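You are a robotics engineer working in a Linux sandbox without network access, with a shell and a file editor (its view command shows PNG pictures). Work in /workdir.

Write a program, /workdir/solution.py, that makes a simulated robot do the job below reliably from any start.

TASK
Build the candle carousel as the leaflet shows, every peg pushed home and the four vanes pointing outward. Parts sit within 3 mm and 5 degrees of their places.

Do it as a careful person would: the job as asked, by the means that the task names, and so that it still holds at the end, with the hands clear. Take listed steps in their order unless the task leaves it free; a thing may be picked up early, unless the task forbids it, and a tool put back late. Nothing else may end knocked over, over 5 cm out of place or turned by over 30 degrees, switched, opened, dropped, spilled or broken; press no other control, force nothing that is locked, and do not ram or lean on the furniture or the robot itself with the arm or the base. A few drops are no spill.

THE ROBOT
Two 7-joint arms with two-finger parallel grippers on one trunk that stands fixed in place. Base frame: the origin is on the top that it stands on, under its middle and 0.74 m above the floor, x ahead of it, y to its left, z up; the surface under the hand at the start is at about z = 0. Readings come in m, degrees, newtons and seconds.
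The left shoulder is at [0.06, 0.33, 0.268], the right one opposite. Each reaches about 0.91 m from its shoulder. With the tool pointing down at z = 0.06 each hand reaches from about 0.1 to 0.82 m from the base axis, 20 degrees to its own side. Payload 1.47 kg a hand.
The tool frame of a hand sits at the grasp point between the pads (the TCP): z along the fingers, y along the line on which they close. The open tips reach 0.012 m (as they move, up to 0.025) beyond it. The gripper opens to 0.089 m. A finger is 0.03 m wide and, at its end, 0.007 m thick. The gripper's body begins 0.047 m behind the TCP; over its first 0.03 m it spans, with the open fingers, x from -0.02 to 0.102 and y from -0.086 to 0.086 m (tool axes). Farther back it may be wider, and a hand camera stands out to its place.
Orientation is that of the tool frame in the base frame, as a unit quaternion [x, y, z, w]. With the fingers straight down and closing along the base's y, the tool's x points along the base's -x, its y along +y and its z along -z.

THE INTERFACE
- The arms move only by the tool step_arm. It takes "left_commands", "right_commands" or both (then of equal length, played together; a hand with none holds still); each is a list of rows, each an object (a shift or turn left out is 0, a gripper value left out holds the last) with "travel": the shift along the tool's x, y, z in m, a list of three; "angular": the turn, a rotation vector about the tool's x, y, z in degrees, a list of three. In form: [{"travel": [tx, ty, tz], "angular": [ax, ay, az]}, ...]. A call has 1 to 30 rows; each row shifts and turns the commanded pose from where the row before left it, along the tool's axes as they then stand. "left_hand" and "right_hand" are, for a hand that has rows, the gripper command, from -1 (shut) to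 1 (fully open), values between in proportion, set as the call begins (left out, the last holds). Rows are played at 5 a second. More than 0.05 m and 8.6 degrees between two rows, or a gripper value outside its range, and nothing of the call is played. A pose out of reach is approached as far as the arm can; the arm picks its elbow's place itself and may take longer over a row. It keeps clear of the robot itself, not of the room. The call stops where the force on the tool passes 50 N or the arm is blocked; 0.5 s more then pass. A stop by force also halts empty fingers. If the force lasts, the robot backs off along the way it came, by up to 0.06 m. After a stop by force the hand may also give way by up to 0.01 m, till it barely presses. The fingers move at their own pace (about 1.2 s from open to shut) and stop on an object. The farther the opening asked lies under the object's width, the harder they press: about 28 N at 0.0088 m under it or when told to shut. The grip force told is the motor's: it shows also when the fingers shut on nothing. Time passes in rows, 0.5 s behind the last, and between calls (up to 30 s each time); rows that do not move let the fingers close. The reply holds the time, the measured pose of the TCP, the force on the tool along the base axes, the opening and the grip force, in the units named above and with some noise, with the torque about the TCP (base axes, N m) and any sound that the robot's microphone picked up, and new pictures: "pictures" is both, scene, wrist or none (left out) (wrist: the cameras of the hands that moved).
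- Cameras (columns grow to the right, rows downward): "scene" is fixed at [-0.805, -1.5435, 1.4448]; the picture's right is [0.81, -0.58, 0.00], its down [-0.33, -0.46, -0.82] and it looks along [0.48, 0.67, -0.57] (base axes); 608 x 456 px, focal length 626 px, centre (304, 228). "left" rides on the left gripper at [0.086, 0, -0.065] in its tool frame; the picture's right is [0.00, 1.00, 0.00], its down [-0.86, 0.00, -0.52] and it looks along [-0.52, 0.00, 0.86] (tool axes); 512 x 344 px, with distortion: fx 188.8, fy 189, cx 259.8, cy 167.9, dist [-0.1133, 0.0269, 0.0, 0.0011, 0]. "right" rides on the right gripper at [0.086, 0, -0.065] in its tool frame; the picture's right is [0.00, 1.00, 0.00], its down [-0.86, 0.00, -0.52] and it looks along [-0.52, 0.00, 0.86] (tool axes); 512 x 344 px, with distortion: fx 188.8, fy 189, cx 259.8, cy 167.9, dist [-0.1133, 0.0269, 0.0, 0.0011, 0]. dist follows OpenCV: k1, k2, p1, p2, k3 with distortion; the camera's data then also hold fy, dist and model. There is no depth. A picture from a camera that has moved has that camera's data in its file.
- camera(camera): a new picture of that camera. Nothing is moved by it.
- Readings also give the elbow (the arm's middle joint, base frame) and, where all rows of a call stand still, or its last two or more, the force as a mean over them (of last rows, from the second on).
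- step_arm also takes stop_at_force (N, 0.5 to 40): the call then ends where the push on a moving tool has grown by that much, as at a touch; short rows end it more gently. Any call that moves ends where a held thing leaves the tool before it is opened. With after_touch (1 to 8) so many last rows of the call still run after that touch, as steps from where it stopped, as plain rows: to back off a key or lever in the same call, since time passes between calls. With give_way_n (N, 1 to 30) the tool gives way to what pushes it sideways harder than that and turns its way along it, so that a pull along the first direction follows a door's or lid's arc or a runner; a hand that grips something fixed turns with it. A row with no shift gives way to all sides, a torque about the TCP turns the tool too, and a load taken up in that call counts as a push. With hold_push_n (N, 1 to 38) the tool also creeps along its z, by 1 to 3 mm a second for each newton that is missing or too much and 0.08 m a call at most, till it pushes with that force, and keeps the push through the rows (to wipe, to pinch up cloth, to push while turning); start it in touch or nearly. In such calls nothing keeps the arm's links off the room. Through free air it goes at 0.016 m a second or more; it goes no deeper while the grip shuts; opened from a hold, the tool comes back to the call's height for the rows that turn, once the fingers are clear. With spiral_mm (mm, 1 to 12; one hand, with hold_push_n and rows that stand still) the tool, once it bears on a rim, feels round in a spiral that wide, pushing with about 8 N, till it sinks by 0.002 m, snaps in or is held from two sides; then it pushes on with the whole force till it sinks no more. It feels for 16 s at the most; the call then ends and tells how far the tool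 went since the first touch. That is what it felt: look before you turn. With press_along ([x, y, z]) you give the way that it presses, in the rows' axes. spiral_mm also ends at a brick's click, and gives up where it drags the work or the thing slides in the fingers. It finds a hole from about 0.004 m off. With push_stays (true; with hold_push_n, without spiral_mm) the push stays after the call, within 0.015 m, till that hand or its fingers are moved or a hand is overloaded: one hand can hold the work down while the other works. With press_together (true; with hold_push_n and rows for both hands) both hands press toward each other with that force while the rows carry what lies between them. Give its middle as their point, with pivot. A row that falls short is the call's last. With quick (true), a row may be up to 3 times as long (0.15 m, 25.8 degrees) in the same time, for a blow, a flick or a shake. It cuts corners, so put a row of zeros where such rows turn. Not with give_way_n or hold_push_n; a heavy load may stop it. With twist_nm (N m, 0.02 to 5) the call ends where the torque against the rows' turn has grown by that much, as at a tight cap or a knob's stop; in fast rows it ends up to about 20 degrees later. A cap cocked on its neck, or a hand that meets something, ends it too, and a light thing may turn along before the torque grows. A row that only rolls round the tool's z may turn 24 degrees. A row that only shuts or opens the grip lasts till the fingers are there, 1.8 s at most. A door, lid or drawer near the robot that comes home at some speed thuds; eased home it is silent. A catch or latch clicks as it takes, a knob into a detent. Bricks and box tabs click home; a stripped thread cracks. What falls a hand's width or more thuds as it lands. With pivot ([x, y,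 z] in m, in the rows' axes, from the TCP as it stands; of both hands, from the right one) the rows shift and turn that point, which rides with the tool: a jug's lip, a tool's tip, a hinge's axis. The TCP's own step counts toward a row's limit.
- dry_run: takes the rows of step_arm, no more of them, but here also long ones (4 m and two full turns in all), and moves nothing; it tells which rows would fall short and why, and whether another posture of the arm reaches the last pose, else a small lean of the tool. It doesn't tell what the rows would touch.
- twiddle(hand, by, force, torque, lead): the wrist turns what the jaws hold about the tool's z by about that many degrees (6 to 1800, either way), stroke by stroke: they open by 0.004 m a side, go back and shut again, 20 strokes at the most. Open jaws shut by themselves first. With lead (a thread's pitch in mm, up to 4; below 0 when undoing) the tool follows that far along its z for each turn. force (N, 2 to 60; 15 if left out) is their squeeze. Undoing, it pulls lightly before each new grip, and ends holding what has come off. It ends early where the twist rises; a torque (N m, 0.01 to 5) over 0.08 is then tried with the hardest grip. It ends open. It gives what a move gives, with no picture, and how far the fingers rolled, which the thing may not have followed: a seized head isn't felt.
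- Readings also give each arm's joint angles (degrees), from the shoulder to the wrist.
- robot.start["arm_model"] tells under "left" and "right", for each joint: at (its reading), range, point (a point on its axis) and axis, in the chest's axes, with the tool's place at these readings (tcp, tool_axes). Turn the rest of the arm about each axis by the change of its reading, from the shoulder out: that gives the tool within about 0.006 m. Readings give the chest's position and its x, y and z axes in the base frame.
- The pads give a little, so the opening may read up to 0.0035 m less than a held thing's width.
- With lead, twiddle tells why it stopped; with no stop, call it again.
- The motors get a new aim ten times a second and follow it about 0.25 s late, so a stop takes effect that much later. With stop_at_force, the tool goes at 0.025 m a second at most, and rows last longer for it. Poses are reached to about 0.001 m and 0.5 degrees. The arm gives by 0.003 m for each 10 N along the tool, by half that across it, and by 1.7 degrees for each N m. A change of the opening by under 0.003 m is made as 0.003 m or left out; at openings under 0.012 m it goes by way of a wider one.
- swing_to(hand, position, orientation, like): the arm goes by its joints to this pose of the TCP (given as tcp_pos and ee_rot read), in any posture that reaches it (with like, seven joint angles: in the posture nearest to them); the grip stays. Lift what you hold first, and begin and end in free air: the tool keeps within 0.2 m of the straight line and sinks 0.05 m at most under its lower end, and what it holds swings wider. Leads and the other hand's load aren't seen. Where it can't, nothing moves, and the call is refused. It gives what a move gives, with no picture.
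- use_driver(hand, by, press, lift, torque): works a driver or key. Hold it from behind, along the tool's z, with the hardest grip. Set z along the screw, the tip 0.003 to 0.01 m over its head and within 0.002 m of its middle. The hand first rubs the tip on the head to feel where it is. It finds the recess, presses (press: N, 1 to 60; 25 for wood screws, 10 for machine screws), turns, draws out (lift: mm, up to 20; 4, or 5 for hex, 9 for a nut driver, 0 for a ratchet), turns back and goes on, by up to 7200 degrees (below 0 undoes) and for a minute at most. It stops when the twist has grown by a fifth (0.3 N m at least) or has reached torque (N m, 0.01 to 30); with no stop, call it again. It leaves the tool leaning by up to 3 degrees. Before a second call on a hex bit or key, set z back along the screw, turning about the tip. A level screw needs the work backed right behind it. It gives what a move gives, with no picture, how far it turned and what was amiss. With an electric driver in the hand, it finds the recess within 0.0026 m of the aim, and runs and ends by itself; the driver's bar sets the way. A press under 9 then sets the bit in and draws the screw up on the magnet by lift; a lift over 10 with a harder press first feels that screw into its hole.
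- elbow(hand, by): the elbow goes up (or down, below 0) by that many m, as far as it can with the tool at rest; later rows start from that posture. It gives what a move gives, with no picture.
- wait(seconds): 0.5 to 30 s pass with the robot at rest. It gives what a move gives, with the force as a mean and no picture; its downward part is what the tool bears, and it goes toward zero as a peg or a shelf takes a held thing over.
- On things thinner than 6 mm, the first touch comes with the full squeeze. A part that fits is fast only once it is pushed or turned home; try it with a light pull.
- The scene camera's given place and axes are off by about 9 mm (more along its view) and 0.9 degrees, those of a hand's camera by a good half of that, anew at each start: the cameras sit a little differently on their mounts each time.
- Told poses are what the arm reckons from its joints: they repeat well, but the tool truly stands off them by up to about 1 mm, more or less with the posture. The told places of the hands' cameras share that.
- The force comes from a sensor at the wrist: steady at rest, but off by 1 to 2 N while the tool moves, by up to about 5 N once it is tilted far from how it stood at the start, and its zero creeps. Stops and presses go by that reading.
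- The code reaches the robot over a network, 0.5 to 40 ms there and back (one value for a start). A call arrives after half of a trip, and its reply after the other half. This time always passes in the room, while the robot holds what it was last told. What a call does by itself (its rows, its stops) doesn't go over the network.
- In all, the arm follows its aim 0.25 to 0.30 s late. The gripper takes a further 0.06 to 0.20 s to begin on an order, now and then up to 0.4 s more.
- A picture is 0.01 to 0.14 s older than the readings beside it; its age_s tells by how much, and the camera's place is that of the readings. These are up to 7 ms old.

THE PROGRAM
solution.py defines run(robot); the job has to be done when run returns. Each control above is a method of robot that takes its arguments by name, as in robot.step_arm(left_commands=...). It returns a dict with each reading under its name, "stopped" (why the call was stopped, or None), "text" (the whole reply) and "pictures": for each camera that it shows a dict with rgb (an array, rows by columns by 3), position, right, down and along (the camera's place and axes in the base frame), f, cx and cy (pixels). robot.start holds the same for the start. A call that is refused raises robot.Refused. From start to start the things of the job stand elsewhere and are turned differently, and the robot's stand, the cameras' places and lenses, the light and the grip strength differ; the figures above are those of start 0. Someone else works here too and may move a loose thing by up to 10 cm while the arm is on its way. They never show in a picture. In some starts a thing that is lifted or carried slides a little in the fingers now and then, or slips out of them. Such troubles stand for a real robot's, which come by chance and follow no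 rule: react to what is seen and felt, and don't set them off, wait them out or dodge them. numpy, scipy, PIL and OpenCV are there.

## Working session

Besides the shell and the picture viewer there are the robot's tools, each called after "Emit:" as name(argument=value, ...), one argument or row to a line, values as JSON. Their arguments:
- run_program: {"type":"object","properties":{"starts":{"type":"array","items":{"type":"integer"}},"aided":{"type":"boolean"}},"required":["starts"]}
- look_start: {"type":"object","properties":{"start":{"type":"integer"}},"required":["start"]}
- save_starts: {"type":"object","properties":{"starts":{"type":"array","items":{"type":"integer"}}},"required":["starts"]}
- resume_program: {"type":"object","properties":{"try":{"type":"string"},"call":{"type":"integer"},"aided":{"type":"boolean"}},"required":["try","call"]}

Start 0 reads:
t: 0.0
left_tcp_pos: [0.4395, 0.1454, 0.2848]
left_ee_rot: [0.0, 1.0, 0.001, 0.0]
left_ft_force: [0.1, 0.0, 0.0]
left_moment: [0.0, 0.01, 0.0]
left_gripper_width: 0.0887
left_gripper_force: 0.1
left_joint angles: [73.1, -15.0, -42.3, 118.8, -10.6, 72.8, -145.0]
left_elbow: [0.0828, 0.3771, 0.5609]
right_tcp_pos: [0.4196, -0.1949, 0.2773]
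right_ee_rot: [0.0, 1.0, 0.0, 0.0]
right_ft_force: [0.0, 0.0, 0.0]
right_moment: [0.0, 0.0, 0.0]
right_gripper_width: 0.0887
right_gripper_force: 0.0
right_joint angles: [80.6, -30.2, -49.4, 126.0, -23.2, 75.9, -138.7]
right_elbow: [0.0801, -0.4531, 0.539]
chest position: [0.0, -0.0001, 0.2682]
chest axes: [[1.0, -0.0002, 0.0], [0.0002, 1.0, 0.0], [0.0, 0.0, 1.0]]
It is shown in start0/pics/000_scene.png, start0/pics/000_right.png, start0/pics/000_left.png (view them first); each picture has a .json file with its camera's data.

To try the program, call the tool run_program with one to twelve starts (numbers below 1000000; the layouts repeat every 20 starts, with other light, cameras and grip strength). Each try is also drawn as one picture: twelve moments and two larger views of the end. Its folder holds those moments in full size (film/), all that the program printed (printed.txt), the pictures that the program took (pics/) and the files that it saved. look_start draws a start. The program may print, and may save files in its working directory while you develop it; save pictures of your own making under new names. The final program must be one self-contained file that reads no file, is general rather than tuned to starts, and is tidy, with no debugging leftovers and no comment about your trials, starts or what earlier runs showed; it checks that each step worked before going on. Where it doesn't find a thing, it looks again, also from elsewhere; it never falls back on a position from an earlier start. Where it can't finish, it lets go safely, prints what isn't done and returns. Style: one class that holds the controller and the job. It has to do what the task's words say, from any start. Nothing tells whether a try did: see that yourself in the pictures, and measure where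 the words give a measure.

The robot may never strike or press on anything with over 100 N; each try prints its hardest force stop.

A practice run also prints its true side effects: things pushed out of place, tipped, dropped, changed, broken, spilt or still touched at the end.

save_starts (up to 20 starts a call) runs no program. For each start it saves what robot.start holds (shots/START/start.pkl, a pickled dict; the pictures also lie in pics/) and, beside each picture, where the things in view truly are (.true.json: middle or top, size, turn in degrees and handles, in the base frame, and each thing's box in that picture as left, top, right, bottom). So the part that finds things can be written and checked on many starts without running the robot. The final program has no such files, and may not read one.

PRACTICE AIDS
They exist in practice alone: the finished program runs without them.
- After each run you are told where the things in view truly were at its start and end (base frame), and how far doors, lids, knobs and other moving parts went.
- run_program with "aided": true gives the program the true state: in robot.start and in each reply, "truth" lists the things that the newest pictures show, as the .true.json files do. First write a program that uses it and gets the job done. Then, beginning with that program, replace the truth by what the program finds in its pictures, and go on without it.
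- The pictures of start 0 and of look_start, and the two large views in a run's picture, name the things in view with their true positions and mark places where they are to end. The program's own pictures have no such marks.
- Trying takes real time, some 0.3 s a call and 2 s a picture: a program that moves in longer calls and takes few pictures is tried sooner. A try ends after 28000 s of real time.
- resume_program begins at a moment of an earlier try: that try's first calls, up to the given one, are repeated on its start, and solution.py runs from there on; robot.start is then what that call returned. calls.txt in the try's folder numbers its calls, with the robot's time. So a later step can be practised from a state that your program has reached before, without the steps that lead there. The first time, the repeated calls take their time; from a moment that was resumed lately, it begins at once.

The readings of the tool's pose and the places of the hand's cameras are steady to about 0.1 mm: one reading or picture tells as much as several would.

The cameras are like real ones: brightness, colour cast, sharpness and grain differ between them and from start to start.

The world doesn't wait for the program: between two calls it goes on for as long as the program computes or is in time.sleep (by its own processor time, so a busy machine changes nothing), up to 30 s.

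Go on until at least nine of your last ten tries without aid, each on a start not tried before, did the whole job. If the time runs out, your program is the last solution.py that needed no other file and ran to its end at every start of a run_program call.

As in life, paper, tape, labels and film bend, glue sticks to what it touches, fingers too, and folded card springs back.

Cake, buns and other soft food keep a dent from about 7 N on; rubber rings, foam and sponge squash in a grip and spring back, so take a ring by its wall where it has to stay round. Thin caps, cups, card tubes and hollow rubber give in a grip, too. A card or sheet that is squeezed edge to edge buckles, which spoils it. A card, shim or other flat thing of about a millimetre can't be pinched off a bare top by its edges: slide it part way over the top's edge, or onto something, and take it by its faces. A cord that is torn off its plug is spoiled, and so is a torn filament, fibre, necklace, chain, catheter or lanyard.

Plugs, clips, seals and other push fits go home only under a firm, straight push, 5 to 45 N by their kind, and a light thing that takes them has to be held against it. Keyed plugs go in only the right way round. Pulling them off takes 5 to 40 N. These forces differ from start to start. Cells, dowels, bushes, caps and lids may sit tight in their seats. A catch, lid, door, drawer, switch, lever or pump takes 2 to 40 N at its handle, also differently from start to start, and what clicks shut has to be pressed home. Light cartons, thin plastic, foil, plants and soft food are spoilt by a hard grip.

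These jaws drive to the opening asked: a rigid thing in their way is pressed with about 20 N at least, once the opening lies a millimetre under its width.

```bash
cd /workdir; ls -laR . | head -50; cat start0/pics/*.json; nproc; free -g; python3 -c "import cv2, scipy, numpy, sys; print(cv2.__version__, scipy.__version__, numpy.__version__, sys.version)"
```

```text
.:
total 16
drwxr-xr-x  4 agent agent 4096 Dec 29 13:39 .
drwxr-xr-x 22 root  root  4096 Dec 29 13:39 ..
drwxr-xr-x  2 agent agent 4096 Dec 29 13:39 pics
drwxr-xr-x  3 agent agent 4096 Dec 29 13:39 start0

./pics:
total 8
drwxr-xr-x 2 agent agent 4096 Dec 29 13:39 .
drwxr-xr-x 4 agent agent 4096 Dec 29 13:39 ..

./start0:
total 12
drwxr-xr-x 3 agent agent 4096 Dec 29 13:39 .
drwxr-xr-x 4 agent agent 4096 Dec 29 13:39 ..
drwxr-xr-x 2 agent agent 4096 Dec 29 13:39 pics

./start0/pics:
total 1016
drwxr-xr-x 2 agent agent   4096 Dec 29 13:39 .
drwxr-xr-x 3 agent agent   4096 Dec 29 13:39 ..
-rw-r--r-- 1 agent agent    270 Jan  1  1970 000_left.json
-rw-r--r-- 1 agent agent 265595 Jan  1  1970 000_left.png
-rw-r--r-- 1 agent agent    272 Jan  1  1970 000_right.json
-rw-r--r-- 1 agent agent 279099 Jan  1  1970 000_right.png
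-rw-r--r-- 1 agent agent    197 Jan  1  1970 000_scene.json
-rw-r--r-- 1 agent agent 469127 Jan  1  1970 000_scene.png
{"position": [0.3532, 0.1443, 0.3493], "right": [0.0013, 1.0, 0.0018], "down": [0.8567, -0.0021, 0.5158], "along": [0.5158, 0.0009, -0.8567], "f": 188.8, "cx": 259.8, "cy": 167.9, "fy": 189.0, "dist": [-0.1133, 0.0269, 0.0, 0.0011, 0], "model": "radial", "age_s": 0.041}{"position": [0.3347, -0.1956, 0.3421], "right": [0.001, 1.0, -0.0008], "down": [0.8564, -0.0004, 0.5163], "along": [0.5163, -0.0012, -0.8564], "f": 188.8, "cx": 259.8, "cy": 167.9, "fy": 189.0, "dist": [-0.1133, 0.0269, 0.0, 0.0011, 0], "model": "radial", "age_s": 0.036}{"position": [-0.805, -1.5435, 1.4448], "right": [0.8114, -0.5844, 0.0], "down": [-0.334, -0.4637, -0.8206], "along": [0.4796, 0.6659, -0.5714], "f": 626.4, "cx": 304.0, "cy": 228.0, "age_s": 0.04}2
               total        used        free      shared  buff/cache   available
Mem:               3           0           3           0           0           3
Swap:              0           0           0
4.12.0 1.16.1 2.3.5 3.13.15 (main, Aug  5 2026, 12:25:43) [GCC 15.3.0]
```

View /workdir/start0/pics/000_scene.png

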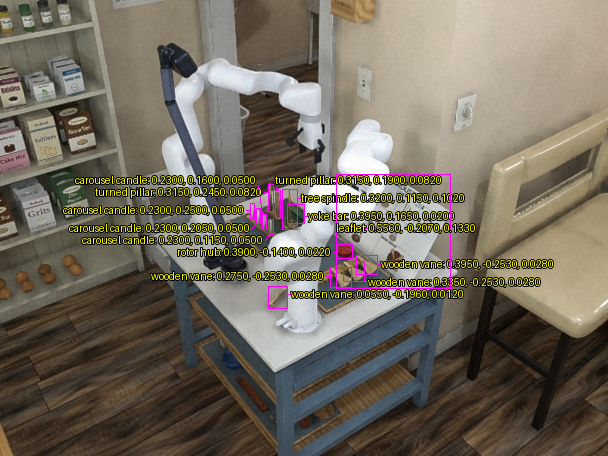

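View /workdir/start0/pics/000_left.png

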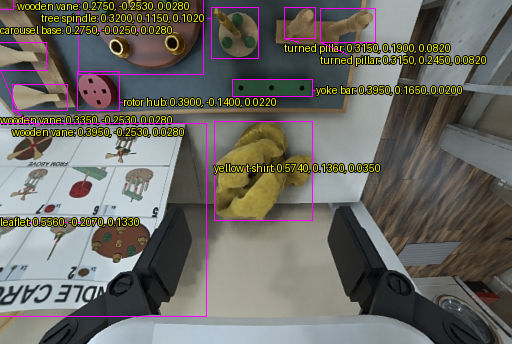

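View /workdir/start0/pics/000_right.png

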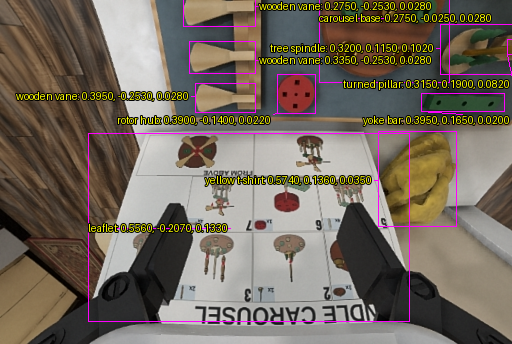

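Emit:
save_starts(
  starts=[0,1,2,3,4,5,6,7,8,9,10,11,12,13,14,15,16,17,18,19],
)

```text
shots/0: start.pkl, pics/000_scene.true.json, pics/000_right.true.json, pics/000_left.true.json
shots/1: start.pkl, pics/000_scene.true.json, pics/000_right.true.json, pics/000_left.true.json
shots/2: start.pkl, pics/000_scene.true.json, pics/000_right.true.json, pics/000_left.true.json
shots/3: start.pkl, pics/000_scene.true.json, pics/000_right.true.json, pics/000_left.true.json
shots/4: start.pkl, pics/000_scene.true.json, pics/000_right.true.json, pics/000_left.true.json
shots/5: start.pkl, pics/000_scene.true.json, pics/000_right.true.json, pics/000_left.true.json
shots/6: start.pkl, pics/000_scene.true.json, pics/000_right.true.json, pics/000_left.true.json
shots/7: start.pkl, pics/000_scene.true.json, pics/000_right.true.json, pics/000_left.true.json
shots/8: start.pkl, pics/000_scene.true.json, pics/000_right.true.json, pics/000_left.true.json
shots/9: start.pkl, pics/000_scene.true.json, pics/000_right.true.json, pics/000_left.true.json
shots/10: start.pkl, pics/000_scene.true.json, pics/000_right.true.json, pics/000_left.true.json
shots/11: start.pkl, pics/000_scene.true.json, pics/000_right.true.json, pics/000_left.true.json
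shots/12: start.pkl, pics/000_scene.true.json, pics/000_right.true.json, pics/000_left.true.json
shots/13: start.pkl, pics/000_scene.true.json, pics/000_right.true.json, pics/000_left.true.json
shots/14: start.pkl, pics/000_scene.true.json, pics/000_right.true.json, pics/000_left.true.json
shots/15: start.pkl, pics/000_scene.true.json, pics/000_right.true.json, pics/000_left.true.json
shots/16: start.pkl, pics/000_scene.true.json, pics/000_right.true.json, pics/000_left.true.json
shots/17: start.pkl, pics/000_scene.true.json, pics/000_right.true.json, pics/000_left.true.json
shots/18: start.pkl, pics/000_scene.true.json, pics/000_right.true.json, pics/000_left.true.json
shots/19: start.pkl, pics/000_scene.true.json, pics/000_right.true.json, pics/000_left.true.json
```

Emit:
look_start(
  start=1,
)

```text
t: 0.0
left_tcp_pos: [0.3727, 0.1216, 0.3218]
left_ee_rot: [0.0, 1.0, -0.001, 0.001]
left_ft_force: [-0.2, 0.2, 0.1]
left_moment: [-0.03, -0.03, 0.0]
left_gripper_width: 0.0887
left_gripper_force: 0.2
left_joint angles: [61.0, -22.2, -22.5, 121.6, -8.5, 79.1, -138.3]
left_elbow: [0.046, 0.3971, 0.5582]
right_tcp_pos: [0.3323, -0.2068, 0.3633]
right_ee_rot: [0.0, 1.0, 0.0, 0.001]
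right_ft_force: [0.0, 0.0, 0.1]
right_moment: [0.0, 0.0, 0.0]
right_gripper_width: 0.0887
right_gripper_force: 0.1
right_joint angles: [59.7, -38.5, -23.1, 125.0, -14.2, 91.2, -139.1]
right_elbow: [0.0049, -0.4651, 0.527]
chest position: [-0.0, 0.0, 0.2679]
chest axes: [[1.0, -0.0002, 0.0], [0.0002, 1.0, 0.0], [0.0, 0.0, 1.0]]
pictures: runs/002_start1/pics/000_scene.png, runs/002_start1/pics/000_right.png, runs/002_start1/pics/000_left.png
```

```bash
cd /workdir; ls -R shots/0 runs; for c in scene left right; do python3 -c "
import json
d=json.load(open('shots/0/pics/000_$c.true.json'))
print(type(d))
for t in (d if isinstance(d,list) else d.items()): print(t)
"; done; python3 -c "
import pickle,pprint
d=pickle.load(open('shots/0/start.pkl','rb'))
for k,v in d.items():
    if k=='pictures':
        for c,p in v.items(): print(c,{a:(b if a!='rgb' else b.shape) for a,b in p.items()})
    else: print(k,repr(v))
"
```

```text
runs:
002_start1

runs/002_start1:
pics

runs/002_start1/pics:
000_left.json
000_left.png
000_right.json
000_right.png
000_scene.json
000_scene.png

shots/0:
pics
start.pkl

shots/0/pics:
000_left.json
000_left.png
000_left.true.json
000_right.json
000_right.png
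000_right.true.json
000_scene.json
000_scene.png
000_scene.true.json
<class 'dict'>
('time_s', 0.0)
('things', [{'name': 'carousel base', 'centre': [0.275, -0.025, 0.028], 'size': [0.172, 0.172, 0.031], 'yaw': -90.0, 'tilt': 0, 'foot_top_z': [0.012, 0.043]}, {'name': 'tree spindle', 'centre': [0.32, 0.115, 0.102], 'size': [0.058, 0.058, 0.18], 'yaw': -90.0, 'tilt': 0, 'foot_top_z': [0.012, 0.192], 'box': [282, 189, 297, 229]}, {'name': 'turned pillar', 'centre': [0.315, 0.19, 0.082], 'size': [0.016, 0.016, 0.138], 'yaw': -90.0, 'tilt': 0, 'foot_top_z': [0.013, 0.151], 'box': [275, 190, 280, 217]}, {'name': 'turned pillar', 'centre': [0.315, 0.245, 0.082], 'size': [0.016, 0.016, 0.138], 'yaw': -90.0, 'tilt': 0, 'foot_top_z': [0.013, 0.151], 'box': [268, 184, 273, 211]}, {'name': 'yoke bar', 'centre': [0.395, 0.165, 0.02], 'size': [0.128, 0.024, 0.016], 'yaw': -90.0, 'tilt': 0, 'foot_top_z': [0.012, 0.028], 'box': [287, 204, 304, 223]}, {'name': 'rotor hub', 'centre': [0.39, -0.14, 0.022], 'size': [0.057, 0.057, 0.02], 'yaw': -90.0, 'tilt': 0, 'foot_top_z': [0.012, 0.032], 'box': [337, 244, 352, 258]}, {'name': 'wooden vane', 'centre': [0.055, -0.196, 0.012], 'size': [0.097, 0.04, 0.031], 'yaw': 22.0, 'tilt': 77, 'foot_top_z': [-0.017, 0.04], 'box': [268, 286, 287, 308]}, {'name': 'wooden vane', 'centre': [0.275, -0.253, 0.028], 'size': [0.097, 0.04, 0.031], 'yaw': -90.0, 'tilt': 3, 'foot_top_z': [0.009, 0.046], 'box': [330, 267, 351, 287]}, {'name': 'wooden vane', 'centre': [0.335, -0.253, 0.028], 'size': [0.097, 0.04, 0.031], 'yaw': -90.0, 'tilt': 3, 'foot_top_z': [0.009, 0.046], 'box': [343, 261, 364, 281]}, {'name': 'wooden vane', 'centre': [0.395, -0.253, 0.028], 'size': [0.097, 0.04, 0.031], 'yaw': -90.0, 'tilt': 3, 'foot_top_z': [0.009, 0.046], 'box': [356, 255, 377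, 274]}, {'name': 'carousel candle', 'centre': [0.23, 0.115, 0.05], 'size': [0.014, 0.014, 0.075], 'yaw': -90.0, 'tilt': 0, 'foot_top_z': [0.012, 0.087], 'box': [269, 219, 273, 234]}, {'name': 'carousel candle', 'centre': [0.23, 0.16, 0.05], 'size': [0.014, 0.014, 0.075], 'yaw': -90.0, 'tilt': 0, 'foot_top_z': [0.012, 0.087], 'box': [262, 214, 266, 229]}, {'name': 'carousel candle', 'centre': [0.23, 0.205, 0.05], 'size': [0.014, 0.014, 0.075], 'yaw': -90.0, 'tilt': 0, 'foot_top_z': [0.012, 0.087], 'box': [256, 208, 260, 223]}, {'name': 'carousel candle', 'centre': [0.23, 0.25, 0.05], 'size': [0.014, 0.014, 0.075], 'yaw': -90.0, 'tilt': 0, 'foot_top_z': [0.012, 0.087], 'box': [250, 203, 254, 218]}, {'name': 'leaflet', 'centre': [0.556, -0.207, 0.133], 'size': [0.42, 0.193, 0.265], 'yaw': -90.0, 'tilt': 0, 'foot_top_z': [0.0, 0.265], 'box': [336, 174, 450, 288]}, {'name': 'yellow t-shirt', 'centre': [0.574, 0.136, 0.035], 'corners': [[0.671, 0.133, 0.031], [0.556, 0.259, 0.005], [0.459, 0.166, 0.003], [0.625, 0.05, 0.059]], 'top_z': 0.103, 'own_corners': [[0.598, 0.076, 0.001], [0.551, 0.127, 0.001], [0.585, 0.242, 0.001], [0.613, 0.16, 0.001]], 'lies_open': 0.17, 'neck': [0.595, 0.152, 0.077]}])
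<class 'dict'>
('time_s', 0.0)
('things', [{'name': 'carousel base', 'centre': [0.275, -0.025, 0.028], 'size': [0.172, 0.172, 0.031], 'yaw': -90.0, 'tilt': 0, 'foot_top_z': [0.012, 0.043], 'box': [78, -13, 203, 74]}, {'name': 'tree spindle', 'centre': [0.32, 0.115, 0.102], 'size': [0.058, 0.058, 0.18], 'yaw': -90.0, 'tilt': 0, 'foot_top_z': [0.012, 0.192], 'box': [211, 7, 258, 58]}, {'name': 'turned pillar', 'centre': [0.315, 0.19, 0.082], 'size': [0.016, 0.016, 0.138], 'yaw': -90.0, 'tilt': 0, 'foot_top_z': [0.013, 0.151], 'box': [284, 7, 315, 38]}, {'name': 'turned pillar', 'centre': [0.315, 0.245, 0.082], 'size': [0.016, 0.016, 0.138], 'yaw': -90.0, 'tilt': 0, 'foot_top_z': [0.013, 0.151], 'box': [320, 8, 375, 42]}, {'name': 'yoke bar', 'centre': [0.395, 0.165, 0.02], 'size': [0.128, 0.024, 0.016], 'yaw': -90.0, 'tilt': 0, 'foot_top_z': [0.012, 0.028], 'box': [232, 79, 312, 96]}, {'name': 'rotor hub', 'centre': [0.39, -0.14, 0.022], 'size': [0.057, 0.057, 0.02], 'yaw': -90.0, 'tilt': 0, 'foot_top_z': [0.012, 0.032], 'box': [77, 71, 119, 110]}, {'name': 'wooden vane', 'centre': [0.055, -0.196, 0.012], 'size': [0.097, 0.04, 0.031], 'yaw': 22.0, 'tilt': 77, 'foot_top_z': [-0.017, 0.04]}, {'name': 'wooden vane', 'centre': [0.275, -0.253, 0.028], 'size': [0.097, 0.04, 0.031], 'yaw': -90.0, 'tilt': 3, 'foot_top_z': [0.009, 0.046], 'box': [-17, -12, 13, 9]}, {'name': 'wooden vane', 'centre': [0.335, -0.253, 0.028], 'size': [0.097, 0.04, 0.031], 'yaw': -90.0, 'tilt': 3, 'foot_top_z': [0.009, 0.046], 'box': [-7, 42, 46, 70]}, {'name': 'wooden vane', 'centre': [0.395, -0.253, 0.028], 'size': [0.097, 0.04, 0.031], 'yaw': -90.0, 'tilt': 3, 'foot_top_z': [0.009, 0.046], 'box': [12, 84, 67, 110]}, {'name': 'carousel candle', 'centre': [0.23, 0.115, 0.05], 'size': [0.014, 0.014, 0.075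], 'yaw': -90.0, 'tilt': 0, 'foot_top_z': [0.012, 0.087]}, {'name': 'carousel candle', 'centre': [0.23, 0.16, 0.05], 'size': [0.014, 0.014, 0.075], 'yaw': -90.0, 'tilt': 0, 'foot_top_z': [0.012, 0.087]}, {'name': 'carousel candle', 'centre': [0.23, 0.205, 0.05], 'size': [0.014, 0.014, 0.075], 'yaw': -90.0, 'tilt': 0, 'foot_top_z': [0.012, 0.087]}, {'name': 'carousel candle', 'centre': [0.23, 0.25, 0.05], 'size': [0.014, 0.014, 0.075], 'yaw': -90.0, 'tilt': 0, 'foot_top_z': [0.012, 0.087]}, {'name': 'leaflet', 'centre': [0.556, -0.207, 0.133], 'size': [0.42, 0.193, 0.265], 'yaw': -90.0, 'tilt': 0, 'foot_top_z': [0.0, 0.265], 'box': [-10, 123, 206, 316]}, {'name': 'yellow t-shirt', 'centre': [0.574, 0.136, 0.035], 'corners': [[0.671, 0.133, 0.031], [0.556, 0.259, 0.005], [0.459, 0.166, 0.003], [0.625, 0.05, 0.059]], 'top_z': 0.103, 'own_corners': [[0.598, 0.076, 0.001], [0.551, 0.127, 0.001], [0.585, 0.242, 0.001], [0.613, 0.16, 0.001]], 'lies_open': 0.17, 'neck': [0.595, 0.152, 0.077], 'box': [214, 121, 312, 220]}])
<class 'dict'>
('time_s', 0.0)
('things', [{'name': 'carousel base', 'centre': [0.275, -0.025, 0.028], 'size': [0.172, 0.172, 0.031], 'yaw': -90.0, 'tilt': 0, 'foot_top_z': [0.012, 0.043], 'box': [319, -13, 449, 82]}, {'name': 'tree spindle', 'centre': [0.32, 0.115, 0.102], 'size': [0.058, 0.058, 0.18], 'yaw': -90.0, 'tilt': 0, 'foot_top_z': [0.012, 0.192], 'box': [440, 24, 533, 74]}, {'name': 'turned pillar', 'centre': [0.315, 0.19, 0.082], 'size': [0.016, 0.016, 0.138], 'yaw': -90.0, 'tilt': 0, 'foot_top_z': [0.013, 0.151], 'box': [507, 39, 531, 54]}, {'name': 'turned pillar', 'centre': [0.315, 0.245, 0.082], 'size': [0.016, 0.016, 0.138], 'yaw': -90.0, 'tilt': 0, 'foot_top_z': [0.013, 0.151]}, {'name': 'yoke bar', 'centre': [0.395, 0.165, 0.02], 'size': [0.128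, 0.024, 0.016], 'yaw': -90.0, 'tilt': 0, 'foot_top_z': [0.012, 0.028], 'box': [421, 93, 504, 111]}, {'name': 'rotor hub', 'centre': [0.39, -0.14, 0.022], 'size': [0.057, 0.057, 0.02], 'yaw': -90.0, 'tilt': 0, 'foot_top_z': [0.012, 0.032], 'box': [277, 74, 315, 113]}, {'name': 'wooden vane', 'centre': [0.055, -0.196, 0.012], 'size': [0.097, 0.04, 0.031], 'yaw': 22.0, 'tilt': 77, 'foot_top_z': [-0.017, 0.04]}, {'name': 'wooden vane', 'centre': [0.275, -0.253, 0.028], 'size': [0.097, 0.04, 0.031], 'yaw': -90.0, 'tilt': 3, 'foot_top_z': [0.009, 0.046], 'box': [183, -8, 255, 26]}, {'name': 'wooden vane', 'centre': [0.335, -0.253, 0.028], 'size': [0.097, 0.04, 0.031], 'yaw': -90.0, 'tilt': 3, 'foot_top_z': [0.009, 0.046], 'box': [189, 41, 255, 73]}, {'name': 'wooden vane', 'centre': [0.395, -0.253, 0.028], 'size': [0.097, 0.04, 0.031], 'yaw': -90.0, 'tilt': 3, 'foot_top_z': [0.009, 0.046], 'box': [195, 83, 255, 112]}, {'name': 'carousel candle', 'centre': [0.23, 0.115, 0.05], 'size': [0.014, 0.014, 0.075], 'yaw': -90.0, 'tilt': 0, 'foot_top_z': [0.012, 0.087]}, {'name': 'carousel candle', 'centre': [0.23, 0.16, 0.05], 'size': [0.014, 0.014, 0.075], 'yaw': -90.0, 'tilt': 0, 'foot_top_z': [0.012, 0.087]}, {'name': 'carousel candle', 'centre': [0.23, 0.205, 0.05], 'size': [0.014, 0.014, 0.075], 'yaw': -90.0, 'tilt': 0, 'foot_top_z': [0.012, 0.087]}, {'name': 'carousel candle', 'centre': [0.23, 0.25, 0.05], 'size': [0.014, 0.014, 0.075], 'yaw': -90.0, 'tilt': 0, 'foot_top_z': [0.012, 0.087]}, {'name': 'leaflet', 'centre': [0.556, -0.207, 0.133], 'size': [0.42, 0.193, 0.265], 'yaw': -90.0, 'tilt': 0, 'foot_top_z': [0.0, 0.265], 'box': [88, 133, 409, 321]}, {'name': 'yellow t-shirt', 'centre': [0.574, 0.136, 0.035], 'corners': [[0.671, 0.133, 0.031], [0.556, 0.259, 0.005], [0.459,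 0.166, 0.003], [0.625, 0.05, 0.059]], 'top_z': 0.103, 'own_corners': [[0.598, 0.076, 0.001], [0.551, 0.127, 0.001], [0.585, 0.242, 0.001], [0.613, 0.16, 0.001]], 'lies_open': 0.17, 'neck': [0.595, 0.152, 0.077], 'box': [378, 131, 456, 226]}])
stopped None
text 't: 0.0\nleft_tcp_pos: [0.4395, 0.1454, 0.2848]\nleft_ee_rot: [0.0, 1.0, 0.001, 0.0]\nleft_ft_force: [0.1, 0.0, 0.0]\nleft_moment: [0.0, 0.01, 0.0]\nleft_gripper_width: 0.0887\nleft_gripper_force: 0.1\nleft_joint angles: [73.1, -15.0, -42.3, 118.8, -10.6, 72.8, -145.0]\nleft_elbow: [0.0828, 0.3771, 0.5609]\nright_tcp_pos: [0.4196, -0.1949, 0.2773]\nright_ee_rot: [0.0, 1.0, 0.0, 0.0]\nright_ft_force: [0.0, 0.0, 0.0]\nright_moment: [0.0, 0.0, 0.0]\nright_gripper_width: 0.0887\nright_gripper_force: 0.0\nright_joint angles: [80.6, -30.2, -49.4, 126.0, -23.2, 75.9, -138.7]\nright_elbow: [0.0801, -0.4531, 0.539]\nchest position: [0.0, -0.0001, 0.2682]\nchest axes: [[1.0, -0.0002, 0.0], [0.0002, 1.0, 0.0], [0.0, 0.0, 1.0]]'
t 0.0
left_tcp_pos [0.4395, 0.1454, 0.2848]
left_ee_rot [0.0, 1.0, 0.001, 0.0]
left_ft_force [0.1, 0.0, 0.0]
left_moment [0.0, 0.01, 0.0]
left_gripper_width 0.0887
left_gripper_force 0.1
left_joint angles [73.1, -15.0, -42.3, 118.8, -10.6, 72.8, -145.0]
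left_elbow [0.0828, 0.3771, 0.5609]
right_tcp_pos [0.4196, -0.1949, 0.2773]
right_ee_rot [0.0, 1.0, 0.0, 0.0]
right_ft_force [0.0, 0.0, 0.0]
right_moment [0.0, 0.0, 0.0]
right_gripper_width 0.0887
right_gripper_force 0.0
right_joint angles [80.6, -30.2, -49.4, 126.0, -23.2, 75.9, -138.7]
right_elbow [0.0801, -0.4531, 0.539]
chest position [0.0, -0.0001, 0.2682]
chest axes [[1.0, -0.0002, 0.0], [0.0002, 1.0, 0.0], [0.0, 0.0, 1.0]]
scene {'position': array([-0.805 , -1.5435,  1.4448]), 'right': array([ 0.8114, -0.5844,  0.    ]), 'down': array([-0.334 , -0.4637, -0.8206]), 'along': array([ 0.4796,  0.6659, -0.5714]), 'f': 626.4, 'cx': 304.0, 'cy': 228.0, 'age_s': 0.04, 'rgb': (456, 608, 3)}
right {'position': array([ 0.3347, -0.1956,  0.3421]), 'right': array([ 1.e-03,  1.e+00, -8.e-04]), 'down': array([ 8.564e-01, -4.000e-04,  5.163e-01]), 'along': array([ 0.5163, -0.0012, -0.8564]), 'f': 188.8, 'cx': 259.8, 'cy': 167.9, 'fy': 189.0, 'dist': array([-0.1133,  0.0269,  0.    ,  0.0011,  0.    ]), 'model': 'radial', 'age_s': 0.036, 'rgb': (344, 512, 3)}
left {'position': array([0.3532, 0.1443, 0.3493]), 'right': array([0.0013, 1.    , 0.0018]), 'down': array([ 0.8567, -0.0021,  0.5158]), 'along': array([ 0.5158,  0.0009, -0.8567]), 'f': 188.8, 'cx': 259.8, 'cy': 167.9, 'fy': 189.0, 'dist': array([-0.1133,  0.0269,  0.    ,  0.0011,  0.    ]), 'model': 'radial', 'age_s': 0.041, 'rgb': (344, 512, 3)}
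arm_model {'left': {'at': [73.11, -15.02, -42.31, 118.84, -10.64, 72.77, -145.03], 'range': [[-175.0, 175.0], [-116.0, 118.0], [-175.0, 175.0], [-3.0, 181.0], [-175.0, 175.0], [-95.0, 178.0], [-175.0, 175.0]], 'point': [[0.06, 0.33, 0.0], [0.06, 0.33, 0.0], [0.0379, 0.4027, 0.283], [0.0826, 0.3771, 0.2931], [0.3773, 0.1883, 0.2638], [0.3773, 0.1883, 0.2638], [0.4395, 0.145, 0.1667]], 'axis': [[0.0, 0.0, -1.0], [0.9569, 0.2905, 0.0], [0.0753, -0.2481, -0.9658], [0.5188, 0.8369, -0.1745], [-0.7823, 0.5471, 0.2979], [0.5735, 0.8192, 0.0017], [0.0004, -0.0024, 1.0]], 'slides': [False, False, False, False, False, False, False], 'tcp': [0.4395, 0.1453, 0.0169], 'tool_axes': [[-1.0, 0.0005, 0.0004], [0.0005, 1.0, 0.0024], [-0.0004, 0.0024, -1.0]]}, 'right': {'at': [80.58, -30.18, -49.38, 126.02, -23.19, 75.9, -138.67], 'range': [[-175.0, 175.0], [-116.0, 118.0], [-175.0, 175.0], [-3.0, 181.0], [-175.0, 175.0], [-95.0, 178.0], [-175.0, 175.0]], 'point': [[0.06, -0.33, 0.0], [0.06, -0.33, 0.0], [0.0359, -0.4753, 0.2533], [0.08, -0.4527, 0.2705], [0.3627, -0.2448, 0.2561], [0.3627, -0.2448, 0.2561], [0.4198, -0.1947, 0.1591]], 'axis': [[0.0, 0.0, 1.0], [-0.9865, 0.1636, 0.0], [-0.0823, -0.4959, 0.8644], [-0.535, 0.7538, 0.3816], [0.7285, 0.6403, -0.2437], [-0.6603, 0.751, -0.0003], [0.0001, -0.0003, -1.0]], 'slides': [False, False, False, False, False, False, False], 'tcp': [0.4198, -0.1947, 0.0093], 'tool_axes': [[-1.0, 0.0003, -0.0001], [0.0003, 1.0, -0.0003], [0.0001, -0.0003, -1.0]]}}
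```

View /workdir/runs/002_start1/pics/000_scene.png

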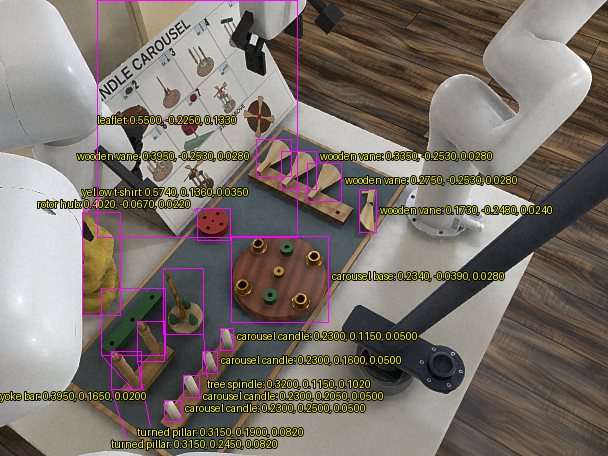

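```bash
cd /workdir; cat > tab.py <<'E'
import json,pickle
for s in range(20):
    d=json.load(open(f'shots/{s}/pics/000_scene.true.json'))
    st=pickle.load(open(f'shots/{s}/start.pkl','rb'))
    p=st['pictures']
    print('==',s,'L',st['left_tcp_pos'],'R',st['right_tcp_pos'],'chest',st['text'].split('chest position:')[1].split('\n')[0],'scene',p['scene']['position'],p['scene']['f'],p['scene']['rgb'].shape, p['left']['f'],p['right']['f'],p['left']['rgb'].shape, p['left'].get('dist'))
    for t in d['things']:
        print('   ',t['name'],t['centre'],t.get('size'),t.get('yaw'),t.get('tilt'))
E
python3 tab.py | head -90; python3 tab.py | grep ==
```

```text
== 0 L [0.4395, 0.1454, 0.2848] R [0.4196, -0.1949, 0.2773] chest  [0.0, -0.0001, 0.2682] scene [-0.805  -1.5435  1.4448] 626.4 (456, 608, 3) 188.8 188.8 (344, 512, 3) [-0.1133  0.0269  0.      0.0011  0.    ]
    carousel base [0.275, -0.025, 0.028] [0.172, 0.172, 0.031] -90.0 0
    tree spindle [0.32, 0.115, 0.102] [0.058, 0.058, 0.18] -90.0 0
    turned pillar [0.315, 0.19, 0.082] [0.016, 0.016, 0.138] -90.0 0
    turned pillar [0.315, 0.245, 0.082] [0.016, 0.016, 0.138] -90.0 0
    yoke bar [0.395, 0.165, 0.02] [0.128, 0.024, 0.016] -90.0 0
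    rotor hub [0.39, -0.14, 0.022] [0.057, 0.057, 0.02] -90.0 0
    wooden vane [0.055, -0.196, 0.012] [0.097, 0.04, 0.031] 22.0 77
    wooden vane [0.275, -0.253, 0.028] [0.097, 0.04, 0.031] -90.0 3
    wooden vane [0.335, -0.253, 0.028] [0.097, 0.04, 0.031] -90.0 3
    wooden vane [0.395, -0.253, 0.028] [0.097, 0.04, 0.031] -90.0 3
    carousel candle [0.23, 0.115, 0.05] [0.014, 0.014, 0.075] -90.0 0
    carousel candle [0.23, 0.16, 0.05] [0.014, 0.014, 0.075] -90.0 0
    carousel candle [0.23, 0.205, 0.05] [0.014, 0.014, 0.075] -90.0 0
    carousel candle [0.23, 0.25, 0.05] [0.014, 0.014, 0.075] -90.0 0
    leaflet [0.556, -0.207, 0.133] [0.42, 0.193, 0.265] -90.0 0
    yellow t-shirt [0.574, 0.136, 0.035] None None None
== 1 L [0.3727, 0.1216, 0.3218] R [0.3323, -0.2068, 0.3633] chest  [-0.0, 0.0, 0.2679] scene [-0.0898  0.3559  0.9088] 575.5 (456, 608, 3) 188.8 188.8 (344, 512, 3) [-0.1133  0.0269  0.      0.0011  0.    ]
    carousel base [0.234, -0.039, 0.028] [0.172, 0.172, 0.031] 107.0 0
    tree spindle [0.32, 0.115, 0.102] [0.058, 0.058, 0.18] -90.0 0
    turned pillar [0.315, 0.19, 0.082] [0.016, 0.016, 0.138] -90.0 0
    turned pillar [0.315, 0.245, 0.082] [0.016, 0.016, 0.138] -90.0 0
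    yoke bar [0.395, 0.165, 0.02] [0.128, 0.024, 0.016] -90.0 0
    rotor hub [0.402, -0.067, 0.022] [0.057, 0.057, 0.02] 7.0 0
    wooden vane [0.173, -0.248, 0.024] [0.097, 0.04, 0.031] 111.0 77
    wooden vane [0.275, -0.253, 0.028] [0.097, 0.04, 0.031] -90.0 3
    wooden vane [0.335, -0.253, 0.028] [0.097, 0.04, 0.031] -90.0 3
    wooden vane [0.395, -0.253, 0.028] [0.097, 0.04, 0.031] -90.0 3
    carousel candle [0.23, 0.115, 0.05] [0.014, 0.014, 0.075] -90.0 0
    carousel candle [0.23, 0.16, 0.05] [0.014, 0.014, 0.075] -90.0 0
    carousel candle [0.23, 0.205, 0.05] [0.014, 0.014, 0.075] -90.0 0
    carousel candle [0.23, 0.25, 0.05] [0.014, 0.014, 0.075] -90.0 0
    yellow t-shirt [0.574, 0.136, 0.035] None None None
    leaflet [0.55, -0.225, 0.133] [0.42, 0.193, 0.265] -90.0 0
== 2 L [0.4325, 0.1647, 0.2917] R [0.4332, -0.1633, 0.2653] chest  [0.0001, 0.0, 0.268] scene [-0.2045  0.9995  0.777 ] 626.4 (456, 608, 3) 188.8 188.8 (344, 512, 3) [-0.1133  0.0269  0.      0.0011  0.    ]
    carousel base [0.294, -0.014, 0.028] [0.172, 0.172, 0.031] -77.0 0
    tree spindle [0.37, 0.165, 0.102] [0.058, 0.058, 0.18] -90.0 0
    turned pillar [0.365, 0.24, 0.082] [0.016, 0.016, 0.138] -90.0 0
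    turned pillar [0.365, 0.295, 0.082] [0.016, 0.016, 0.138] -90.0 0
    yoke bar [0.445, 0.215, 0.02] [0.128, 0.024, 0.016] -90.0 0
    rotor hub [0.44, -0.09, 0.022] [0.057, 0.057, 0.02] -90.0 0
    wooden vane [0.325, -0.203, 0.028] [0.097, 0.04, 0.031] -90.0 3
    wooden vane [0.385, -0.203, 0.028] [0.097, 0.04, 0.031] -90.0 3
    wooden vane [0.445, -0.203, 0.028] [0.097, 0.04, 0.031] -90.0 3
    carousel candle [0.28, 0.165, 0.05] [0.014, 0.014, 0.075] -90.0 0
    carousel candle [0.28, 0.21, 0.05] [0.014, 0.014, 0.075] -90.0 0
    carousel candle [0.28, 0.255, 0.05] [0.014, 0.014, 0.075] -90.0 0
    carousel candle [0.28, 0.3, 0.05] [0.014, 0.014, 0.075] -90.0 0
    leaflet [0.603, -0.166, 0.133] [0.42, 0.193, 0.265] -90.0 0
    yellow t-shirt [0.624, 0.186, 0.035] None None None
    parts board [0.34, 0.025, 0.014] [0.66, 0.3, 0.027] -90.0 0
== 3 L [0.3681, 0.1348, 0.3613] R [0.3653, -0.141, 0.3124] chest  [-0.0001, -0.0002, 0.2679] scene [-0.2368  0.3791  0.8383] 573.5 (456, 608, 3) 188.8 188.8 (344, 512, 3) [-0.1133  0.0269  0.      0.0011  0.    ]
    carousel base [0.275, -0.025, 0.028] [0.172, 0.172, 0.031] -90.0 0
    tree spindle [0.32, 0.115, 0.102] [0.058, 0.058, 0.18] -90.0 0
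    turned pillar [0.315, 0.19, 0.082] [0.016, 0.016, 0.138] -90.0 0
    turned pillar [0.315, 0.245, 0.082] [0.016, 0.016, 0.138] -90.0 0
    yoke bar [0.4, 0.13, 0.02] [0.128, 0.024, 0.016] -92.0 0
    rotor hub [0.339, -0.156, 0.022] [0.057, 0.057, 0.02] 91.0 0
    wooden vane [0.162, -0.24, 0.015] [0.097, 0.04, 0.031] -40.0 15
    wooden vane [0.275, -0.253, 0.028] [0.097, 0.04, 0.031] -90.0 3
    wooden vane [0.335, -0.253, 0.028] [0.097, 0.04, 0.031] -90.0 3
    wooden vane [0.395, -0.253, 0.028] [0.097, 0.04, 0.031] -90.0 3
    carousel candle [0.23, 0.115, 0.05] [0.014, 0.014, 0.075] -90.0 0
    carousel candle [0.23, 0.16, 0.05] [0.014, 0.014, 0.075] -90.0 0
    carousel candle [0.23, 0.205, 0.05] [0.014, 0.014, 0.075] -90.0 0
    carousel candle [0.23, 0.25, 0.05] [0.014, 0.014, 0.075] -90.0 0
    leaflet [0.55, -0.225, 0.133] [0.42, 0.193, 0.265] -90.0 0
    parts board [0.29, -0.025, 0.014] [0.66, 0.3, 0.027] -90.0 0
== 4 L [0.3057, 0.6465, 0.2718] R [0.3798, -0.0993, 0.3477] chest  [-0.0, 0.0, 0.268] scene [-9.2300e-02  1.0000e-04  1.1563e+00] 583.6 (456, 608, 3) 188.8 188.8 (344, 512, 3) [-0.1133  0.0269  0.      0.0011  0.    ]
    carousel base [0.325, 0.025, 0.028] [0.172, 0.172, 0.031] -90.0 0
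    tree spindle [0.37, 0.165, 0.102] [0.058, 0.058, 0.18] -90.0 0
    turned pillar [0.365, 0.24, 0.082] [0.016, 0.016, 0.138] -90.0 0
    turned pillar [0.365, 0.295, 0.082] [0.016, 0.016, 0.138] -90.0 0
    yoke bar [0.46, 0.182, 0.02] [0.128, 0.024, 0.016] 75.0 0
    rotor hub [0.44, -0.09, 0.022] [0.057, 0.057, 0.02] -90.0 0
    wooden vane [0.162, -0.206, 0.017] [0.097, 0.04, 0.031] 171.0 77
    wooden vane [0.325, -0.203, 0.028] [0.097, 0.04, 0.031] -90.0 3
    wooden vane [0.385, -0.203, 0.028] [0.097, 0.04, 0.031] -90.0 3
    wooden vane [0.339, -0.12, 0.024] [0.097, 0.04, 0.031] -174.0 77
    carousel candle [0.28, 0.165, 0.05] [0.014, 0.014, 0.075] -90.0 0
    carousel candle [0.28, 0.21, 0.05] [0.014, 0.014, 0.075] -90.0 0
    carousel candle [0.28, 0.255, 0.05] [0.014, 0.014, 0.075] -90.0 0
    carousel candle [0.28, 0.3, 0.05] [0.014, 0.014, 0.075] -90.0 0
    leaflet [0.6, -0.175, 0.133] [0.42, 0.193, 0.265] -90.0 0
    parts board [0.34, 0.025, 0.014] [0.66, 0.3, 0.027] -90.0 0
== 5 L [0.3994, 0.2339, 0.3284] R [0.3799, -0.0963, 0.3264] chest  [-0.0, 0.0001, 0.2679] scene [-0.1689  0.4579  0.8492] 573.9 (456, 608, 3) 188.8 188.8 (344, 512, 3) [-0.1133  0.0269  0.      0.0011  0.    ]
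    carousel base [0.325, 0.025, 0.028] [0.172, 0.172, 0.031] -90.0 0
    tree spindle [0.37, 0.165, 0.102] [0.058, 0.058, 0.18] -90.0 0
    turned pillar [0.365, 0.24, 0.082] [0.016, 0.016, 0.138] -90.0 0
    turned pillar [0.365, 0.295, 0.082] [0.016, 0.016, 0.138] -90.0 0
== 0 L [0.4395, 0.1454, 0.2848] R [0.4196, -0.1949, 0.2773] chest  [0.0, -0.0001, 0.2682] scene [-0.805  -1.5435  1.4448] 626.4 (456, 608, 3) 188.8 188.8 (344, 512, 3) [-0.1133  0.0269  0.      0.0011  0.    ]
== 1 L [0.3727, 0.1216, 0.3218] R [0.3323, -0.2068, 0.3633] chest  [-0.0, 0.0, 0.2679] scene [-0.0898  0.3559  0.9088] 575.5 (456, 608, 3) 188.8 188.8 (344, 512, 3) [-0.1133  0.0269  0.      0.0011  0.    ]
== 2 L [0.4325, 0.1647, 0.2917] R [0.4332, -0.1633, 0.2653] chest  [0.0001, 0.0, 0.268] scene [-0.2045  0.9995  0.777 ] 626.4 (456, 608, 3) 188.8 188.8 (344, 512, 3) [-0.1133  0.0269  0.      0.0011  0.    ]
== 3 L [0.3681, 0.1348, 0.3613] R [0.3653, -0.141, 0.3124] chest  [-0.0001, -0.0002, 0.2679] scene [-0.2368  0.3791  0.8383] 573.5 (456, 608, 3) 188.8 188.8 (344, 512, 3) [-0.1133  0.0269  0.      0.0011  0.    ]
== 4 L [0.3057, 0.6465, 0.2718] R [0.3798, -0.0993, 0.3477] chest  [-0.0, 0.0, 0.268] scene [-9.2300e-02  1.0000e-04  1.1563e+00] 583.6 (456, 608, 3) 188.8 188.8 (344, 512, 3) [-0.1133  0.0269  0.      0.0011  0.    ]
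== 5 L [0.3994, 0.2339, 0.3284] R [0.3799, -0.0963, 0.3264] chest  [-0.0, 0.0001, 0.2679] scene [-0.1689  0.4579  0.8492] 573.9 (456, 608, 3) 188.8 188.8 (344, 512, 3) [-0.1133  0.0269  0.      0.0011  0.    ]
== 6 L [0.3739, 0.1156, 0.3032] R [0.4274, -0.1782, 0.2601] chest  [-0.0001, 0.0001, 0.2679] scene [-0.0799  0.1608  1.0131] 541.9 (456, 608, 3) 188.8 188.8 (344, 512, 3) [-0.1133  0.0269  0.      0.0011  0.    ]
== 7 L [0.3393, 0.1964, 0.3397] R [0.3636, -0.1453, 0.3497] chest  [-0.0, -0.0001, 0.268] scene [-0.1298  0.3783  0.9055] 626.4 (456, 608, 3) 188.8 188.8 (344, 512, 3) [-0.1133  0.0269  0.      0.0011  0.    ]
== 8 L [0.3885, 0.2511, 0.285] R [0.3801, -0.0939, 0.3462] chest  [0.0002, 0.0001, 0.268] scene [0.0267 0.4571 0.895 ] 586.8 (456, 608, 3) 188.8 188.8 (344, 512, 3) [-0.1133  0.0269  0.      0.0011  0.    ]
== 9 L [0.4202, 0.194, 0.3066] R [0.3758, -0.1105, 0.299] chest  [-0.0, 0.0001, 0.268] scene [-0.1206  0.0597  1.0196] 626.4 (456, 608, 3) 188.8 188.8 (344, 512, 3) [-0.1133  0.0269  0.      0.0011  0.    ]
== 10 L [0.354, 0.1682, 0.3296] R [0.3848, -0.073, 0.3315] chest  [0.0001, 0.0002, 0.268] scene [-0.1894  0.401   0.8555] 626.4 (456, 608, 3) 188.8 188.8 (344, 512, 3) [-0.1133  0.0269  0.      0.0011  0.    ]
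== 11 L [0.3917, 0.2461, 0.3179] R [0.3755, -0.1121, 0.3595] chest  [0.0, -0.0001, 0.2679] scene [-0.0031  0.0269  1.049 ] 513.6 (456, 608, 3) 188.8 188.8 (344, 512, 3) [-0.1133  0.0269  0.      0.0011  0.    ]
== 12 L [0.3973, 0.2376, 0.3071] R [0.4406, -0.1423, 0.2838] chest  [-0.0001, 0.0001, 0.2681] scene [-0.1008  0.0051  1.0193] 594.0 (456, 608, 3) 188.8 188.8 (344, 512, 3) [-0.1133  0.0269  0.      0.0011  0.    ]
== 13 L [0.4385, 0.2782, 0.339] R [0.4401, -0.1441, 0.2842] chest  [-0.0, -0.0002, 0.2681] scene [-0.0471 -0.0821  1.0178] 496.5 (456, 608, 3) 188.8 188.8 (344, 512, 3) [-0.1133  0.0269  0.      0.0011  0.    ]
== 14 L [0.3738, 0.1167, 0.3127] R [0.44, -0.2441, 0.2699] chest  [0.0, -0.0002, 0.268] scene [-0.1729  0.3542  0.8773] 626.4 (456, 608, 3) 188.8 188.8 (344, 512, 3) [-0.1133  0.0269  0.      0.0011  0.    ]
== 15 L [0.4188, 0.1969, 0.3197] R [0.3828, -0.0846, 0.2974] chest  [0.0, -0.0001, 0.2678] scene [-0.0438  0.4064  0.9088] 563.4 (456, 608, 3) 188.8 188.8 (344, 512, 3) [-0.1133  0.0269  0.      0.0011  0.    ]
== 16 L [0.4129, 0.2099, 0.2759] R [0.379, -0.095, 0.352] chest  [0.0001, 0.0002, 0.268] scene [ 0.1026 -0.7629  0.6177] 552.7 (456, 608, 3) 188.8 188.8 (344, 512, 3) [-0.1133  0.0269  0.      0.0011  0.    ]
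== 17 L [0.4369, 0.1514, 0.2665] R [0.3765, -0.2679, 0.3076] chest  [0.0, -0.0001, 0.268] scene [-0.0622 -0.2422  1.0028] 556.8 (456, 608, 3) 188.8 188.8 (344, 512, 3) [-0.1133  0.0269  0.      0.0011  0.    ]
== 18 L [0.4104, 0.2138, 0.3251] R [0.3618, -0.1504, 0.3279] chest  [-0.0, 0.0002, 0.268] scene [-0.1662  0.3493  0.8978] 626.4 (456, 608, 3) 188.8 188.8 (344, 512, 3) [-0.1133  0.0269  0.      0.0011  0.    ]
== 19 L [0.4157, 0.2033, 0.2644] R [0.374, -0.1157, 0.3279] chest  [0.0001, -0.0001, 0.2678] scene [-0.0904 -0.0797  0.9779] 577.2 (456, 608, 3) 188.8 188.8 (344, 512, 3) [-0.1133  0.0269  0.      0.0011  0.    ]Traceback (most recent call last):
  File "/workdir/tab.py", line 8, in <module>
    print('   ',t['name'],t['centre'],t.get('size'),t.get('yaw'),t.get('tilt'))
    ~~~~~^^^^^^^^^^^^^^^^^^^^^^^^^^^^^^^^^^^^^^^^^^^^^^^^^^^^^^^^^^^^^^^^^^^^^^
BrokenPipeError: [Errno 32] Broken pipe
```

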